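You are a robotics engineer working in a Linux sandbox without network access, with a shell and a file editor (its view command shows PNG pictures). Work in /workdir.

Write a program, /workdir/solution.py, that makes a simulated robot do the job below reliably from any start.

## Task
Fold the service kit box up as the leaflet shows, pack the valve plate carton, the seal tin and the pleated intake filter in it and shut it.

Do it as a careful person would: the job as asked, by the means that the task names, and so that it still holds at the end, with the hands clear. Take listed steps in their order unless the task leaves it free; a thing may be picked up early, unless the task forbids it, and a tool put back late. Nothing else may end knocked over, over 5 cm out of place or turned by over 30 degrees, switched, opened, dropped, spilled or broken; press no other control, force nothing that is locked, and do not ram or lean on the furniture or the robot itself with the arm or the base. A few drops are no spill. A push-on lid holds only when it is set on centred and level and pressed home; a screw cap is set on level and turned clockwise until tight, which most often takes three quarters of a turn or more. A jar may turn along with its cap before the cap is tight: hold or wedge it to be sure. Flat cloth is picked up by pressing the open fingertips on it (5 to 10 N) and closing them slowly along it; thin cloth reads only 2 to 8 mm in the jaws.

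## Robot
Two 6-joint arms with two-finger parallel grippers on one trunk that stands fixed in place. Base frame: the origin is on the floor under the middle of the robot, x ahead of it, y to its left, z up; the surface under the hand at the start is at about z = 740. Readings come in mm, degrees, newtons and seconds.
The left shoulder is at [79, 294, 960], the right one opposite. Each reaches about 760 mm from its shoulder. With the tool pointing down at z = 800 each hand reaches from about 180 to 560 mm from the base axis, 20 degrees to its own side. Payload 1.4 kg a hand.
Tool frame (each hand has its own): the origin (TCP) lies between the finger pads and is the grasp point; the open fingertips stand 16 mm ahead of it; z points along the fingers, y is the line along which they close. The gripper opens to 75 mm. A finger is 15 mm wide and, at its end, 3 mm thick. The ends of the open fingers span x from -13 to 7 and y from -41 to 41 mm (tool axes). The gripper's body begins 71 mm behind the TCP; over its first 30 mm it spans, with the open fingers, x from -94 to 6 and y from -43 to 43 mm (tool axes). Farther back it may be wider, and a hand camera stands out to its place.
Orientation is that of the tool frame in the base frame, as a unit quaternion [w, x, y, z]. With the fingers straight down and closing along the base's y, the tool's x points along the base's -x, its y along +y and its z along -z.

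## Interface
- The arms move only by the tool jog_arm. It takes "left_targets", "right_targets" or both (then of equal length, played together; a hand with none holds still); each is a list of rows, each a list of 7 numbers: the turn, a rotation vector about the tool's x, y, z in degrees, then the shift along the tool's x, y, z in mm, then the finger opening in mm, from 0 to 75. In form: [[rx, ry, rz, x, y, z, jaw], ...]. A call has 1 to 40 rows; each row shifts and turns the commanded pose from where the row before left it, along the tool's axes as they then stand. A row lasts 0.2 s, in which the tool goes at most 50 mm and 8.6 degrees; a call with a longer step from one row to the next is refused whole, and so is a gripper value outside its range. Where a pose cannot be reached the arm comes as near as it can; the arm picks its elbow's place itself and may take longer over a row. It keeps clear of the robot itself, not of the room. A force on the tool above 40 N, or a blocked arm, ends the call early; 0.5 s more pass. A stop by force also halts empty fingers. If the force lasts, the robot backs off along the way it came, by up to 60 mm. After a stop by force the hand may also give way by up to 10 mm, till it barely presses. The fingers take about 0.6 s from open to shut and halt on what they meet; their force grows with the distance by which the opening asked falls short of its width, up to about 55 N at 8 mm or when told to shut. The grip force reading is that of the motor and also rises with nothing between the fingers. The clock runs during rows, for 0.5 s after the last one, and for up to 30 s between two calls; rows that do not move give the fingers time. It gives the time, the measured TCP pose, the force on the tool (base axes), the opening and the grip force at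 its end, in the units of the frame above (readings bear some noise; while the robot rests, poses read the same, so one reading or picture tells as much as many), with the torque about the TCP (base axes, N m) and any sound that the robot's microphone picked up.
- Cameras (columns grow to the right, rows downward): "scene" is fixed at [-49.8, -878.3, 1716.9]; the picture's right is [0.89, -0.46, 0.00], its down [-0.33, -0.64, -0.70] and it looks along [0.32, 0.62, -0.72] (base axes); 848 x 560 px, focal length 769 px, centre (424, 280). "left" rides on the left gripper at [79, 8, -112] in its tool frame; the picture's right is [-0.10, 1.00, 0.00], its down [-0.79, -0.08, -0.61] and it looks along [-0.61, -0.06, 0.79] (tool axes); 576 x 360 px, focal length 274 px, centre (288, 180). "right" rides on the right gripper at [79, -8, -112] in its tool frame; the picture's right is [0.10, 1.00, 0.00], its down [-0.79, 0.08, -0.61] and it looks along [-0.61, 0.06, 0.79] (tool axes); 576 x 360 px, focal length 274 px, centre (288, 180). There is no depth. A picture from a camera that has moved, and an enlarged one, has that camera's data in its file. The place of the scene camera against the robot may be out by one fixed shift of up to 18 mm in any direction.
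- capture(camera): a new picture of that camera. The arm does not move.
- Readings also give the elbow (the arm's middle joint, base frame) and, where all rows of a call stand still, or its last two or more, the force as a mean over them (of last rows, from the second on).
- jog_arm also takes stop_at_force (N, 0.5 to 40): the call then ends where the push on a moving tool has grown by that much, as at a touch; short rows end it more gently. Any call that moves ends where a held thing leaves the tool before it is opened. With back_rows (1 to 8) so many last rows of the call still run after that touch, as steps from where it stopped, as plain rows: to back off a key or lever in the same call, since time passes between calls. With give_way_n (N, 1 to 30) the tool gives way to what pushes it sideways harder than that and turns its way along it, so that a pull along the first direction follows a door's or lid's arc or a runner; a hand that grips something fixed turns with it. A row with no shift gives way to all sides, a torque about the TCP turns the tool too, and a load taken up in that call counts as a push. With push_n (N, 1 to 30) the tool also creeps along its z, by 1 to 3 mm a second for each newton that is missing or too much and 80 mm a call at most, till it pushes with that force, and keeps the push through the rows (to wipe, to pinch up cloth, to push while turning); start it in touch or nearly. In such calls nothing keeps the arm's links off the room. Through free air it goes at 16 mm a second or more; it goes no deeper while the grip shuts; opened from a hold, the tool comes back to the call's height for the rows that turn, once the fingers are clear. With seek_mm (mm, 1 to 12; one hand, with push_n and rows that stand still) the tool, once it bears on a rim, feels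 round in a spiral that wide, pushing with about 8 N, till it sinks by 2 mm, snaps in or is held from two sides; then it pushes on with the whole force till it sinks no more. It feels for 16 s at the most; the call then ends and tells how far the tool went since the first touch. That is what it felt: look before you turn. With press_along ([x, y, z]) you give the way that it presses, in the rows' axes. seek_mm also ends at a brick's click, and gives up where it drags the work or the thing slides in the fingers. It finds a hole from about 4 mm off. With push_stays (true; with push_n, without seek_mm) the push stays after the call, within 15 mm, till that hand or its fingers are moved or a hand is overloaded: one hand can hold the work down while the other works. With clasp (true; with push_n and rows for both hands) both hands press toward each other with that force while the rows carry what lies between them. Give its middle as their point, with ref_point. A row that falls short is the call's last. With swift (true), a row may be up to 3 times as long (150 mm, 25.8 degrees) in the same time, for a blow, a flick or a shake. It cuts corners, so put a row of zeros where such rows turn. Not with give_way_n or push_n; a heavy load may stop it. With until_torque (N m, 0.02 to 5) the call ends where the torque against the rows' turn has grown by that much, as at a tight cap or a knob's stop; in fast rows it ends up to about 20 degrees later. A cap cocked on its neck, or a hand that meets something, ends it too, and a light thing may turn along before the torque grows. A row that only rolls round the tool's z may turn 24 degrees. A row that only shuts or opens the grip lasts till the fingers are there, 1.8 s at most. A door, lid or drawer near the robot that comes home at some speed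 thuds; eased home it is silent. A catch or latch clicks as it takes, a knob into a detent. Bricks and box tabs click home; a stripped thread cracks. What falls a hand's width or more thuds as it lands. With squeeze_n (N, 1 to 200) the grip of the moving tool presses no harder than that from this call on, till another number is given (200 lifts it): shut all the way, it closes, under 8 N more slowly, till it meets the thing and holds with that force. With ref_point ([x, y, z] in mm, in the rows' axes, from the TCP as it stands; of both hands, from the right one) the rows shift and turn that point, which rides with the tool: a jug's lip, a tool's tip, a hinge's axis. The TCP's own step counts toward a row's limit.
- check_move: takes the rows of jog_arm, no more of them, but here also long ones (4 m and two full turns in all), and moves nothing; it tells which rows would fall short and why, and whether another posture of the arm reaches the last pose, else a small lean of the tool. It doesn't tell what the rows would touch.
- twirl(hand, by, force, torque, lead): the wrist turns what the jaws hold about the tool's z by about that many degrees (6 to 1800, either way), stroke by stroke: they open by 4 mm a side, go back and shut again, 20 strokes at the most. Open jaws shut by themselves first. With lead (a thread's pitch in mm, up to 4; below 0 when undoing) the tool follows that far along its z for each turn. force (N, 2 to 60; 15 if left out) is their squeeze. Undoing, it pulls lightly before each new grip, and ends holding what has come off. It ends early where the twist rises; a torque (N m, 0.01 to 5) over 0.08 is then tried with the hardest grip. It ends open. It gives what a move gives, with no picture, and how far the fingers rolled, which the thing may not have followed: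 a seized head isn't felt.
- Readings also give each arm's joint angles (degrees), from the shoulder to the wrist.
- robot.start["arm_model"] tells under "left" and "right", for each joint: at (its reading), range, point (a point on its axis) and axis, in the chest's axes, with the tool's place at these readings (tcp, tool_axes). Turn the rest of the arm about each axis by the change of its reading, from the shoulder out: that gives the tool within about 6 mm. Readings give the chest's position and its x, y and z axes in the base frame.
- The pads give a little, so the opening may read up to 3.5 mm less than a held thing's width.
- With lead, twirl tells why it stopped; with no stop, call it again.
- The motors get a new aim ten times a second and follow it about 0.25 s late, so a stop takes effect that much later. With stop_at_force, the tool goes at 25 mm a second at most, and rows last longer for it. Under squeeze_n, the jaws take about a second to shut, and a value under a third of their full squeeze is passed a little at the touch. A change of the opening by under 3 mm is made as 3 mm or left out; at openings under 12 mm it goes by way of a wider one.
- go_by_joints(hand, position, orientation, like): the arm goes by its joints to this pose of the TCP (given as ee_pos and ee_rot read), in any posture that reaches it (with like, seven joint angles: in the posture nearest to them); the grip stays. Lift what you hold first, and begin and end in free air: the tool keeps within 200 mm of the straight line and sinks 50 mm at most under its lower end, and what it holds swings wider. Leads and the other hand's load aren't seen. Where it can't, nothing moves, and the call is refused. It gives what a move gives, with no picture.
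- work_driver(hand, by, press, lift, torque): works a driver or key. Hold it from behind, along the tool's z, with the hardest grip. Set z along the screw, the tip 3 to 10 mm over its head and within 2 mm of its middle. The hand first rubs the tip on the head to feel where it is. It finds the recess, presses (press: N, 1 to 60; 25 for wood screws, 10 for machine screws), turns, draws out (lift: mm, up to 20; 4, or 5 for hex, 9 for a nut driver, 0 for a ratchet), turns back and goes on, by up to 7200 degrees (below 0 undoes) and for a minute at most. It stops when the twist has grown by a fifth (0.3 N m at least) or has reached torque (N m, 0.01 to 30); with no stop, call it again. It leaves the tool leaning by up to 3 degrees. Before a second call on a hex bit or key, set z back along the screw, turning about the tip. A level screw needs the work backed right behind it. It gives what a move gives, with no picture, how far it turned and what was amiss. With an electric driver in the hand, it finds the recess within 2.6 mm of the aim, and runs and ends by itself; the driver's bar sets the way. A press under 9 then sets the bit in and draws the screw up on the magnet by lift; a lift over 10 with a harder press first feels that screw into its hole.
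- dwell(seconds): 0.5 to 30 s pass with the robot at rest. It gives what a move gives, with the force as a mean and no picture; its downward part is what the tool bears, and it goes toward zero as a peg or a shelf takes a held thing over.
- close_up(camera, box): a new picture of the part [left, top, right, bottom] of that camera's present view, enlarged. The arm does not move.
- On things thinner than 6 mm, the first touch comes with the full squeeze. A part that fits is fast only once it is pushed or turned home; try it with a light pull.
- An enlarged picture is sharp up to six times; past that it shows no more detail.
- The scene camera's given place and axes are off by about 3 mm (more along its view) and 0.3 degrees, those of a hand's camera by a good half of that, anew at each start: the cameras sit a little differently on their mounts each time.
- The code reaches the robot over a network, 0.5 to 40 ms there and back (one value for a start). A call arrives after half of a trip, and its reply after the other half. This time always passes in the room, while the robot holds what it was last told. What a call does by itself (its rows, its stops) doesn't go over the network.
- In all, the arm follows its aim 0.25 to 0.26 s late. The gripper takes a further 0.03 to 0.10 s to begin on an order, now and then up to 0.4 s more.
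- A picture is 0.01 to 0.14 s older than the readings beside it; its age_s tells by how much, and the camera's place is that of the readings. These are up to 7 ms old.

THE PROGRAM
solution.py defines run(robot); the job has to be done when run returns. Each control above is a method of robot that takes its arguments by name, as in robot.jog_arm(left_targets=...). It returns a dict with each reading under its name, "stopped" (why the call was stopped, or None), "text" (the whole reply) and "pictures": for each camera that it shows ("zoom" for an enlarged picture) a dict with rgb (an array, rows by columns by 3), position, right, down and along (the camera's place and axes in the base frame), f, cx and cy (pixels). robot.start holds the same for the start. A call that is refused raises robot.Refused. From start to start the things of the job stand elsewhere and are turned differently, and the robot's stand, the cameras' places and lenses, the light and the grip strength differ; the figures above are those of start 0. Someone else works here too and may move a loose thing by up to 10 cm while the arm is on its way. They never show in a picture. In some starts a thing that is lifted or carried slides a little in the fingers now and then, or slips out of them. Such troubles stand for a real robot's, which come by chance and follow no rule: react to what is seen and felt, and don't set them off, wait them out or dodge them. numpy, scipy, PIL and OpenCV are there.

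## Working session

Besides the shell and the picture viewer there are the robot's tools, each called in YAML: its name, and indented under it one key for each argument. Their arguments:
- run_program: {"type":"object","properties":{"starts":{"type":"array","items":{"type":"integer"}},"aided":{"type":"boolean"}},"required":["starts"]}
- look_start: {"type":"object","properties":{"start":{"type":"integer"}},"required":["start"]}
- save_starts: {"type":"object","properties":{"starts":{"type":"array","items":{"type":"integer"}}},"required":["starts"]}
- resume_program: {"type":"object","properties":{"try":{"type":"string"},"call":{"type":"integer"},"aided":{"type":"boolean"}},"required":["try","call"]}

Start 0 reads:
clock: 0.0
left_ee_pos: [345.2, 191.6, 969.8]
left_ee_rot: [0.002, 0.006, 1.0, 0.002]
left_force: [-0.8, 0.5, -0.7]
left_torque: [0.0, -0.04, 0.01]
left_finger_gap: 75.0
left_finger_force: 0.1
left_joint angles: [18.4, 16.3, 0.0, 88.1, 75.5, 90.3, 17.8]
left_elbow: [148.9, 270.3, 1213.0]
right_ee_pos: [318.6, -98.1, 950.3]
right_ee_rot: [0.003, -0.008, 1.0, -0.001]
right_force: [0.5, -0.2, -0.7]
right_torque: [-0.01, 0.0, 0.0]
right_finger_gap: 75.0
right_finger_force: 0.1
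right_joint angles: [33.9, 20.3, 0.0, 87.3, 72.2, 90.3, 33.1]
right_elbow: [153.1, -237.9, 1208.1]
chest position: [-0.0, -0.0, 960.1]
chest axes: [[1.0, -0.0004, 0.0], [0.0004, 1.0, 0.0], [0.0, 0.0, 1.0]]
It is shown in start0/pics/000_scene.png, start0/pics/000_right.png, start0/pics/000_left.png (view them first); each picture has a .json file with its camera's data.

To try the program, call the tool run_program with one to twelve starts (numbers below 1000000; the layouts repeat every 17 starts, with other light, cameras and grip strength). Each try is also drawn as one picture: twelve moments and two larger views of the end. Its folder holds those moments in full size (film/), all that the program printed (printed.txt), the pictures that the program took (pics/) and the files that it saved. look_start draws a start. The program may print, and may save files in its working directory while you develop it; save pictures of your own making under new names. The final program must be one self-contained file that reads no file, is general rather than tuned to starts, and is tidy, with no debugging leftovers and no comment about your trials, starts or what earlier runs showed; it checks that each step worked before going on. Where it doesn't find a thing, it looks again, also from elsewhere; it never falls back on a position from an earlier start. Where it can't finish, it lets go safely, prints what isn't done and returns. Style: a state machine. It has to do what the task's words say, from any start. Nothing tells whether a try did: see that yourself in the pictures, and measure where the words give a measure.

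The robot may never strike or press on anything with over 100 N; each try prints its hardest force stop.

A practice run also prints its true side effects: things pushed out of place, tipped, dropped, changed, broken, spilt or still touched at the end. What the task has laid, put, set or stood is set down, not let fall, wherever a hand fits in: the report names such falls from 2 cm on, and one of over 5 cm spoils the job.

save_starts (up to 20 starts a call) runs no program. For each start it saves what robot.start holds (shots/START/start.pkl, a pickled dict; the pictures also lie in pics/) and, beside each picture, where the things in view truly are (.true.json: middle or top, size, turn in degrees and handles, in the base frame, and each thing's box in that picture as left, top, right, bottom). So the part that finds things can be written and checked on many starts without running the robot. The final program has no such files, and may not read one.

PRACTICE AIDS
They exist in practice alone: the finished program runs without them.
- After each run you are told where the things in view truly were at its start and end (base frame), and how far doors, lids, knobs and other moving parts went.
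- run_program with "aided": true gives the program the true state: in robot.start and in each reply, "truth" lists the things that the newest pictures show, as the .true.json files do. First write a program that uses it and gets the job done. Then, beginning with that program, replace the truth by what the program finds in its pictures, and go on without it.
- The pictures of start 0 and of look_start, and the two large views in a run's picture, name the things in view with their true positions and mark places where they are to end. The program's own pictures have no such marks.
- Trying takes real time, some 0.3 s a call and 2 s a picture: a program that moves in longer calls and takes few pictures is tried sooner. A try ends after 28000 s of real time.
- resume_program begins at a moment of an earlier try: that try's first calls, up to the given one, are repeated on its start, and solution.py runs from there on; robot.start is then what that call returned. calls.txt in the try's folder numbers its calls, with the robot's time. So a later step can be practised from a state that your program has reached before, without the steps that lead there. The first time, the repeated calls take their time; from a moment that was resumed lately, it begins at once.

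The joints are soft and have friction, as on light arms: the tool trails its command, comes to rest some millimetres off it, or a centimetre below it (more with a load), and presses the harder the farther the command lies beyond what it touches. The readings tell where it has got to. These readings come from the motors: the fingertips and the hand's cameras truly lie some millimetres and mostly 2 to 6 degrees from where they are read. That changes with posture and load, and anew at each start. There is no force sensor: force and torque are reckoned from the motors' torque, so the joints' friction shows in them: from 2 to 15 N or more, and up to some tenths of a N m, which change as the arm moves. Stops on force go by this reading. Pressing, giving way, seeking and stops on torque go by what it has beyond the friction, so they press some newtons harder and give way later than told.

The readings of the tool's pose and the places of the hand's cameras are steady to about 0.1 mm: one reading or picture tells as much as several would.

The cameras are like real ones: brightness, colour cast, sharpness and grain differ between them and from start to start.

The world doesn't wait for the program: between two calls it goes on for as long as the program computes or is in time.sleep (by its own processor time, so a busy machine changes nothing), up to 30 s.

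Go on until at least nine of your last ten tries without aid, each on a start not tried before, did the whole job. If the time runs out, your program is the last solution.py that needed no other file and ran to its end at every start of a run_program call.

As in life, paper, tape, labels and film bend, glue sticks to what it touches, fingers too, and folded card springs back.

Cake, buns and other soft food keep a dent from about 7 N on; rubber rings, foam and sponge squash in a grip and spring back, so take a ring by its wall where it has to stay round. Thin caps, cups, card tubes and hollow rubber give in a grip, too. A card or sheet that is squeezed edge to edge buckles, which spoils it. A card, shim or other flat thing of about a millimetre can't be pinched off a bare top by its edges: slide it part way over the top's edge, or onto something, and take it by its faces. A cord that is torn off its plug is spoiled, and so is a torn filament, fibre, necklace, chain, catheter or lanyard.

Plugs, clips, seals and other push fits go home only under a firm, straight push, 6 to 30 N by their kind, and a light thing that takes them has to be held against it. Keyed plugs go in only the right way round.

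```bash
cd /workdir; ls -laR . | head -50; cat start0/pics/*.json; nproc; free -g; python3 -V
```

```text
.:
total 16
drwxr-xr-x  4 agent agent 4096 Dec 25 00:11 .
drwxr-xr-x 22 root  root  4096 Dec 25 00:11 ..
drwxr-xr-x  2 agent agent 4096 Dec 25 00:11 pics
drwxr-xr-x  3 agent agent 4096 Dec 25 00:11 start0

./pics:
total 8
drwxr-xr-x 2 agent agent 4096 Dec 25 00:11 .
drwxr-xr-x 4 agent agent 4096 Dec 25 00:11 ..

./start0:
total 12
drwxr-xr-x 3 agent agent 4096 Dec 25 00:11 .
drwxr-xr-x 4 agent agent 4096 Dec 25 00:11 ..
drwxr-xr-x 2 agent agent 4096 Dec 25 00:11 pics

./start0/pics:
total 1224
drwxr-xr-x 2 agent agent   4096 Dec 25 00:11 .
drwxr-xr-x 3 agent agent   4096 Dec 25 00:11 ..
-rw-r--r-- 1 agent agent    195 Jan  1  1970 000_left.json
-rw-r--r-- 1 agent agent 251687 Jan  1  1970 000_left.png
-rw-r--r-- 1 agent agent    197 Jan  1  1970 000_right.json
-rw-r--r-- 1 agent agent 305601 Jan  1  1970 000_right.png
-rw-r--r-- 1 agent agent    197 Jan  1  1970 000_scene.json
-rw-r--r-- 1 agent agent 670395 Jan  1  1970 000_scene.png
{"position": [265.9, 200.2, 1081.2], "right": [0.109, 0.994, 0.0049], "down": [0.7846, -0.0891, 0.6136], "along": [0.6104, -0.0631, -0.7896], "f": 274.3, "cx": 288.0, "cy": 180.0, "age_s": 0.041}{"position": [238.6, -107.3, 1061.7], "right": [-0.1124, 0.9937, -0.003], "down": [0.7827, 0.0903, 0.6158], "along": [0.6121, 0.0668, -0.7879], "f": 274.3, "cx": 288.0, "cy": 180.0, "age_s": 0.042}{"position": [-49.8, -878.3, 1716.9], "right": [0.8871, -0.4617, 0.0], "down": [-0.3313, -0.6365, -0.6965], "along": [0.3216, 0.6178, -0.7175], "f": 769.3, "cx": 424.0, "cy": 280.0, "age_s": 0.022}2
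               total        used        free      shared  buff/cache   available
Mem:               3           0           3           0           0           3
Swap:              0           0           0
Python 3.13.15
```

View /workdir/start0/pics/000_scene.png

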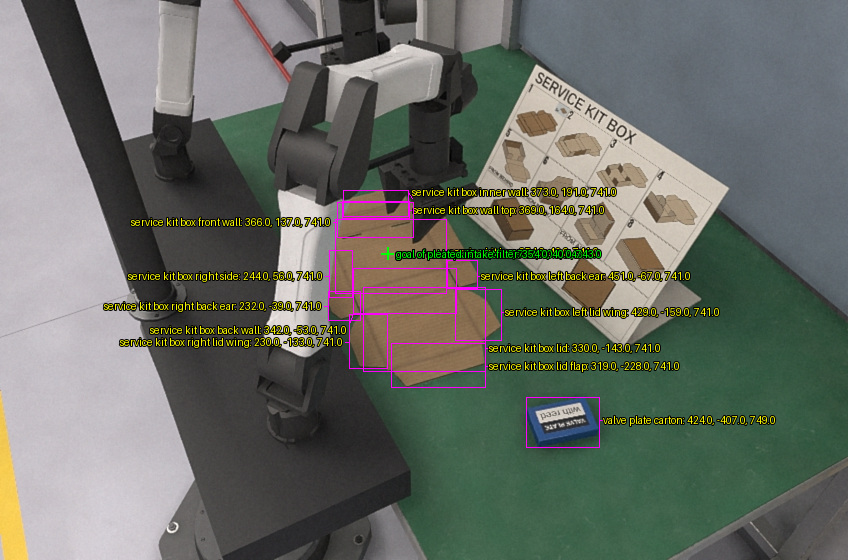

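View /workdir/start0/pics/000_right.png

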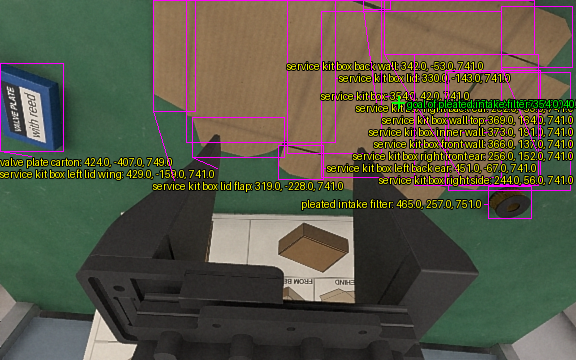

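View /workdir/start0/pics/000_left.png

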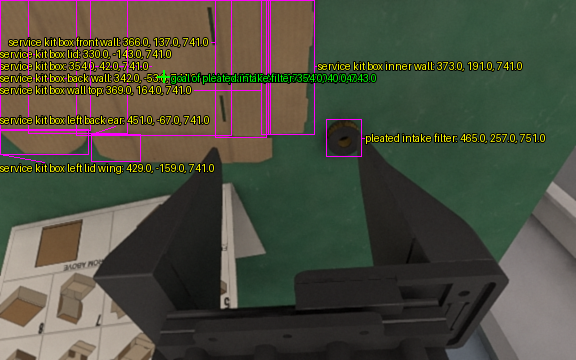

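save_starts:
  starts: [0,1,2,3,4,5,6,7,8,9,10,11,12,13,14,15,16]

```text
shots/0: start.pkl, pics/000_scene.true.json, pics/000_right.true.json, pics/000_left.true.json
shots/1: start.pkl, pics/000_scene.true.json, pics/000_right.true.json, pics/000_left.true.json
shots/2: start.pkl, pics/000_scene.true.json, pics/000_right.true.json, pics/000_left.true.json
shots/3: start.pkl, pics/000_scene.true.json, pics/000_right.true.json, pics/000_left.true.json
shots/4: start.pkl, pics/000_scene.true.json, pics/000_right.true.json, pics/000_left.true.json
shots/5: start.pkl, pics/000_scene.true.json, pics/000_right.true.json, pics/000_left.true.json
shots/6: start.pkl, pics/000_scene.true.json, pics/000_right.true.json, pics/000_left.true.json
shots/7: start.pkl, pics/000_scene.true.json, pics/000_right.true.json, pics/000_left.true.json
shots/8: start.pkl, pics/000_scene.true.json, pics/000_right.true.json, pics/000_left.true.json
shots/9: start.pkl, pics/000_scene.true.json, pics/000_right.true.json, pics/000_left.true.json
shots/10: start.pkl, pics/000_scene.true.json, pics/000_right.true.json, pics/000_left.true.json
shots/11: start.pkl, pics/000_scene.true.json, pics/000_right.true.json, pics/000_left.true.json
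shots/12: start.pkl, pics/000_scene.true.json, pics/000_right.true.json, pics/000_left.true.json
shots/13: start.pkl, pics/000_scene.true.json, pics/000_right.true.json, pics/000_left.true.json
shots/14: start.pkl, pics/000_scene.true.json, pics/000_right.true.json, pics/000_left.true.json
shots/15: start.pkl, pics/000_scene.true.json, pics/000_right.true.json, pics/000_left.true.json
shots/16: start.pkl, pics/000_scene.true.json, pics/000_right.true.json, pics/000_left.true.json
```

```bash
cd /workdir; ls; ls shots/0 shots/0/pics; pip list 2>/dev/null
```

```text
pics
shots
start0
shots/0:
pics
start.pkl

shots/0/pics:
000_left.json
000_left.png
000_left.true.json
000_right.json
000_right.png
000_right.true.json
000_scene.json
000_scene.png
000_scene.true.json
```

```bash
cd /workdir; cat shots/0/pics/000_scene.true.json; echo; cat shots/0/pics/000_right.true.json; echo; python3 -c "
import pickle
s=pickle.load(open('shots/0/start.pkl','rb'))
for k,v in s.items():
    if k=='pictures':
        for c,p in v.items(): print(c,{a:(b if a!='rgb' else b.shape) for a,b in p.items()})
    else: print(k,':',v)
"; python3 -c "
import cv2,scipy,numpy,PIL;print(cv2.__version__,scipy.__version__,numpy.__version__,PIL.__version__)
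try:
  import matplotlib;print('mpl')
except Exception as e: print(e)
"
```

```text
{"time_s": 0.0, "things": [{"name": "service kit box", "centre": [354.0, 42.0, 741.0], "size": [173.0, 143.0, 3.0], "yaw": 173.0, "tilt": 0, "foot_top_z": [740.0, 743.0], "box": [335, 219, 446, 293]}, {"name": "valve plate carton", "centre": [424.0, -407.0, 749.0], "size": [92.0, 58.0, 18.0], "yaw": 165.0, "tilt": 0, "foot_top_z": [740.0, 758.0], "box": [526, 397, 599, 447]}, {"name": "service kit box inside", "top": [354.0, 40.0, 743.0], "size": [146.0, 106.0], "yaw": 173.0}, {"name": "pleated intake filter", "centre": [465.0, 257.0, 751.0], "size": [46.0, 46.0, 22.0], "yaw": -92.0, "tilt": 0, "foot_top_z": [740.0, 762.0]}, {"name": "service kit box lid", "centre": [330.0, -143.0, 741.0], "moves": "turns", "axis": [-0.99, 0.13, 0.0], "pivot": [339.0, -77.0, 741.0], "now": -0.0, "shut_open": [90.0, 0.0], "box": [363, 287, 485, 371]}, {"name": "service kit box back wall", "centre": [342.0, -53.0, 741.0], "moves": "turns", "axis": [-0.99, 0.13, 0.0], "pivot": [345.0, -29.0, 741.0], "now": -0.0, "shut_open": [90.0, 0.0], "box": [353, 268, 456, 313]}, {"name": "service kit box right lid wing", "centre": [230.0, -133.0, 741.0], "handles": [[215.0, -142.0, 741.0]], "moves": "turns", "axis": [0.13, 0.99, 0.0], "pivot": [249.0, -133.0, 741.0], "now": 0.0, "shut_open": [90.0, 0.0], "box": [349, 314, 387, 368]}, {"name": "service kit box inner wall", "centre": [373.0, 191.0, 741.0], "handles": [[375.0, 206.0, 741.0]], "moves": "turns", "axis": [0.99, -0.13, 0.0], "pivot": [370.0, 167.0, 741.0], "now": 0.0, "shut_open": [90.0, 0.0], "box": [343, 190, 408, 216]}, {"name": "service kit box wall top", "centre": [369.0, 164.0, 741.0], "moves": "turns", "axis": [0.99, -0.13, 0.0], "pivot": [369.0, 160.0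, 741.0], "now": -0.0, "shut_open": [90.0, 0.0], "box": [342, 201, 409, 218]}, {"name": "service kit box right back ear", "centre": [232.0, -39.0, 741.0], "handles": [[234.0, -60.0, 741.0]], "moves": "turns", "axis": [-0.99, 0.13, 0.0], "pivot": [235.0, -12.0, 741.0], "now": 0.0, "shut_open": [90.0, 0.0], "box": [328, 291, 360, 320]}, {"name": "service kit box front wall", "centre": [366.0, 137.0, 741.0], "moves": "turns", "axis": [0.99, -0.13, 0.0], "pivot": [363.0, 113.0, 741.0], "now": -0.0, "shut_open": [90.0, 0.0], "box": [337, 202, 413, 237]}, {"name": "service kit box left lid wing", "centre": [429.0, -159.0, 741.0], "handles": [[441.0, -171.0, 741.0]], "moves": "turns", "axis": [-0.13, -0.99, 0.0], "pivot": [411.0, -153.0, 741.0], "now": 0.0, "shut_open": [90.0, 0.0], "box": [455, 289, 501, 340]}, {"name": "service kit box lid flap", "centre": [319.0, -228.0, 741.0], "handles": [[318.0, -240.0, 741.0]], "moves": "turns", "axis": [-0.99, 0.13, 0.0], "pivot": [322.0, -209.0, 741.0], "now": 0.0, "shut_open": [90.0, 0.0], "box": [391, 343, 485, 387]}, {"name": "service kit box right front ear", "centre": [256.0, 152.0, 741.0], "handles": [[264.0, 174.0, 741.0]], "moves": "turns", "axis": [0.99, -0.13, 0.0], "pivot": [252.0, 124.0, 741.0], "now": -0.0, "shut_open": [90.0, 0.0]}, {"name": "service kit box left back ear", "centre": [451.0, -67.0, 741.0], "handles": [[439.0, -86.0, 741.0]], "moves": "turns", "axis": [-0.99, 0.13, 0.0], "pivot": [455.0, -40.0, 741.0], "now": 0.0, "shut_open": [90.0, 0.0], "box": [447, 260, 477, 288]}, {"name": "service kit box right side", "centre": [244.0, 56.0, 741.0], "moves": "turns", "axis": [0.13, 0.99, 0.0], "pivot": [268.0, 53.0, 741.0], "now": 0.0, "shut_open": [90.0, 0.0], "box": [329, 250, 352, 297]}]}
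{"time_s": 0.0, "things": [{"name": "service kit box", "centre": [354.0, 42.0, 741.0], "size": [173.0, 143.0, 3.0], "yaw": 173.0, "tilt": 0, "foot_top_z": [740.0, 743.0], "box": [321, 11, 501, 177]}, {"name": "valve plate carton", "centre": [424.0, -407.0, 749.0], "size": [92.0, 58.0, 18.0], "yaw": 165.0, "tilt": 0, "foot_top_z": [740.0, 758.0], "box": [0, 63, 63, 151]}, {"name": "service kit box inside", "top": [354.0, 40.0, 743.0], "size": [146.0, 106.0], "yaw": 173.0}, {"name": "pleated intake filter", "centre": [465.0, 257.0, 751.0], "size": [46.0, 46.0, 22.0], "yaw": -92.0, "tilt": 0, "foot_top_z": [740.0, 762.0], "box": [488, 186, 531, 218]}, {"name": "service kit box lid", "centre": [330.0, -143.0, 741.0], "moves": "turns", "axis": [-0.99, 0.13, 0.0], "pivot": [339.0, -77.0, 741.0], "now": -0.0, "shut_open": [90.0, 0.0], "box": [186, 0, 335, 142]}, {"name": "service kit box back wall", "centre": [342.0, -53.0, 741.0], "moves": "turns", "axis": [-0.99, 0.13, 0.0], "pivot": [345.0, -29.0, 741.0], "now": -0.0, "shut_open": [90.0, 0.0], "box": [287, 0, 381, 153]}, {"name": "service kit box right lid wing", "centre": [230.0, -133.0, 741.0], "handles": [[215.0, -142.0, 741.0]], "moves": "turns", "axis": [0.13, 0.99, 0.0], "pivot": [249.0, -133.0, 741.0], "now": 0.0, "shut_open": [90.0, 0.0]}, {"name": "service kit box inner wall", "centre": [373.0, 191.0, 741.0], "handles": [[375.0, 206.0, 741.0]], "moves": "turns", "axis": [0.99, -0.13, 0.0], "pivot": [370.0, 167.0, 741.0], "now": 0.0, "shut_open": [90.0, 0.0], "box": [448, 72, 570, 190]}, {"name": "service kit box wall top", "centre": [369.0, 164.0, 741.0], "moves": "turns", "axis": [0.99, -0.13, 0.0], "pivot": [369.0, 160.0, 741.0], "now": -0.0, "shut_open": [90.0, 0.0], "box": [445, 70, 540, 184]}, {"name": "service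 kit box right back ear", "centre": [232.0, -39.0, 741.0], "handles": [[234.0, -60.0, 741.0]], "moves": "turns", "axis": [-0.99, 0.13, 0.0], "pivot": [235.0, -12.0, 741.0], "now": 0.0, "shut_open": [90.0, 0.0], "box": [363, 0, 390, 9]}, {"name": "service kit box front wall", "centre": [366.0, 137.0, 741.0], "moves": "turns", "axis": [0.99, -0.13, 0.0], "pivot": [363.0, 113.0, 741.0], "now": -0.0, "shut_open": [90.0, 0.0], "box": [414, 54, 538, 185]}, {"name": "service kit box left lid wing", "centre": [429.0, -159.0, 741.0], "handles": [[441.0, -171.0, 741.0]], "moves": "turns", "axis": [-0.13, -0.99, 0.0], "pivot": [411.0, -153.0, 741.0], "now": 0.0, "shut_open": [90.0, 0.0], "box": [192, 117, 284, 157]}, {"name": "service kit box lid flap", "centre": [319.0, -228.0, 741.0], "handles": [[318.0, -240.0, 741.0]], "moves": "turns", "axis": [-0.99, 0.13, 0.0], "pivot": [322.0, -209.0, 741.0], "now": 0.0, "shut_open": [90.0, 0.0], "box": [153, 0, 195, 111]}, {"name": "service kit box right front ear", "centre": [256.0, 152.0, 741.0], "handles": [[264.0, 174.0, 741.0]], "moves": "turns", "axis": [0.99, -0.13, 0.0], "pivot": [252.0, 124.0, 741.0], "now": -0.0, "shut_open": [90.0, 0.0], "box": [501, 6, 572, 67]}, {"name": "service kit box left back ear", "centre": [451.0, -67.0, 741.0], "handles": [[439.0, -86.0, 741.0]], "moves": "turns", "axis": [-0.99, 0.13, 0.0], "pivot": [455.0, -40.0, 741.0], "now": 0.0, "shut_open": [90.0, 0.0], "box": [278, 145, 323, 179]}, {"name": "service kit box right side", "centre": [244.0, 56.0, 741.0], "moves": "turns", "axis": [0.13, 0.99, 0.0], "pivot": [268.0, 53.0, 741.0], "now": 0.0, "shut_open": [90.0, 0.0], "box": [384, 0, 534, 54]}]}
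stopped : None
text : clock: 0.0
left_ee_pos: [345.2, 191.6, 969.8]
left_ee_rot: [0.002, 0.006, 1.0, 0.002]
left_force: [-0.8, 0.5, -0.7]
left_torque: [0.0, -0.04, 0.01]
left_finger_gap: 75.0
left_finger_force: 0.1
left_joint angles: [18.4, 16.3, 0.0, 88.1, 75.5, 90.3, 17.8]
left_elbow: [148.9, 270.3, 1213.0]
right_ee_pos: [318.6, -98.1, 950.3]
right_ee_rot: [0.003, -0.008, 1.0, -0.001]
right_force: [0.5, -0.2, -0.7]
right_torque: [-0.01, 0.0, 0.0]
right_finger_gap: 75.0
right_finger_force: 0.1
right_joint angles: [33.9, 20.3, 0.0, 87.3, 72.2, 90.3, 33.1]
right_elbow: [153.1, -237.9, 1208.1]
chest position: [-0.0, -0.0, 960.1]
chest axes: [[1.0, -0.0004, 0.0], [0.0004, 1.0, 0.0], [0.0, 0.0, 1.0]]
clock : 0.0
left_ee_pos : [345.2, 191.6, 969.8]
left_ee_rot : [0.002, 0.006, 1.0, 0.002]
left_force : [-0.8, 0.5, -0.7]
left_torque : [0.0, -0.04, 0.01]
left_finger_gap : 75.0
left_finger_force : 0.1
left_joint angles : [18.4, 16.3, 0.0, 88.1, 75.5, 90.3, 17.8]
left_elbow : [148.9, 270.3, 1213.0]
right_ee_pos : [318.6, -98.1, 950.3]
right_ee_rot : [0.003, -0.008, 1.0, -0.001]
right_force : [0.5, -0.2, -0.7]
right_torque : [-0.01, 0.0, 0.0]
right_finger_gap : 75.0
right_finger_force : 0.1
right_joint angles : [33.9, 20.3, 0.0, 87.3, 72.2, 90.3, 33.1]
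right_elbow : [153.1, -237.9, 1208.1]
chest position : [-0.0, -0.0, 960.1]
chest axes : [[1.0, -0.0004, 0.0], [0.0004, 1.0, 0.0], [0.0, 0.0, 1.0]]
scene {'position': array([ -49.8, -878.3, 1716.9]), 'right': array([ 0.8871, -0.4617,  0.    ]), 'down': array([-0.3313, -0.6365, -0.6965]), 'along': array([ 0.3216,  0.6178, -0.7175]), 'f': 769.3, 'cx': 424.0, 'cy': 280.0, 'age_s': 0.022, 'rgb': (560, 848, 3)}
right {'position': array([ 238.6, -107.3, 1061.7]), 'right': array([-0.1124,  0.9937, -0.003 ]), 'down': array([0.7827, 0.0903, 0.6158]), 'along': array([ 0.6121,  0.0668, -0.7879]), 'f': 274.3, 'cx': 288.0, 'cy': 180.0, 'age_s': 0.042, 'rgb': (360, 576, 3)}
left {'position': array([ 265.9,  200.2, 1081.2]), 'right': array([0.109 , 0.994 , 0.0049]), 'down': array([ 0.7846, -0.0891,  0.6136]), 'along': array([ 0.6104, -0.0631, -0.7896]), 'f': 274.3, 'cx': 288.0, 'cy': 180.0, 'age_s': 0.041, 'rgb': (360, 576, 3)}
arm_model : {'left': {'at': [18.44, 16.3, 0.0, 88.15, 75.48, 90.32, 17.79], 'range': [[-148.0, 173.0], [-88.0, 118.0], [0.0, 0.0], [2.0, 175.0], [-88.0, 88.0], [2.0, 178.0], [-118.0, 118.0]], 'point': [[60.0, 300.0, -40.9], [79.0, 293.6, 0.0], [79.0, 293.6, 0.0], [149.2, 270.2, 253.4], [388.5, 190.4, 250.4], [426.1, 177.9, 176.4], [388.7, 190.6, 141.1]], 'axis': [[0.0, 0.0, -1.0], [0.3164, 0.9486, 0.0], [0.0, 0.0, 0.0], [0.3164, 0.9486, 0.0], [0.3164, 0.9486, 0.0], [0.9486, -0.3164, 0.0013], [-0.003, -0.0049, 1.0]], 'slides': [False, False, False, False, False, False, False], 'tcp': [345.1, 191.7, 10.0], 'tool_axes': [[-0.9999, 0.0114, -0.0029], [0.0114, 0.9999, 0.005], [0.003, 0.0049, -1.0]]}, 'right': {'at': [33.94, 20.31, 0.0, 87.3, 72.2, 90.27, 33.07], 'range': [[-148.0, 173.0], [-88.0, 118.0], [0.0, 0.0], [2.0, 175.0], [-88.0, 88.0], [2.0, 178.0], [-118.0, 118.0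]], 'point': [[60.0, -300.0, -40.9], [76.6, -288.8, 0.0], [76.6, -288.8, 0.0], [152.6, -237.6, 247.6], [361.4, -97.1, 230.6], [394.4, -74.9, 156.8], [361.8, -97.1, 121.3]], 'axis': [[0.0, 0.0, 1.0], [-0.5584, 0.8296, 0.0], [0.0, 0.0, 0.0], [-0.5584, 0.8296, 0.0], [-0.5584, 0.8296, 0.0], [-0.8296, -0.5584, -0.0033], [0.0053, -0.002, -1.0]], 'slides': [False, False, False, False, False, False, False], 'tcp': [318.5, -98.0, -9.9], 'tool_axes': [[-0.9999, -0.0153, -0.0053], [-0.0153, 0.9999, -0.0021], [0.0053, -0.002, -1.0]]}}
4.12.0 1.16.1 2.3.5 12.3.0
No module named 'matplotlib'
```

```bash
cd /workdir; mkdir -p v; python3 -c "
from PIL import Image
for k,ss in enumerate([range(0,6),range(6,12),range(12,17)]):
    M=Image.new('RGB',(848*2,560*3))
    for i,s in enumerate(ss):
        M.paste(Image.open(f'shots/{s}/pics/000_scene.png'),((i%2)*848,(i//2)*560))
    M.save(f'v/scenes{k}.png')
"
```

```text
(no output)
```

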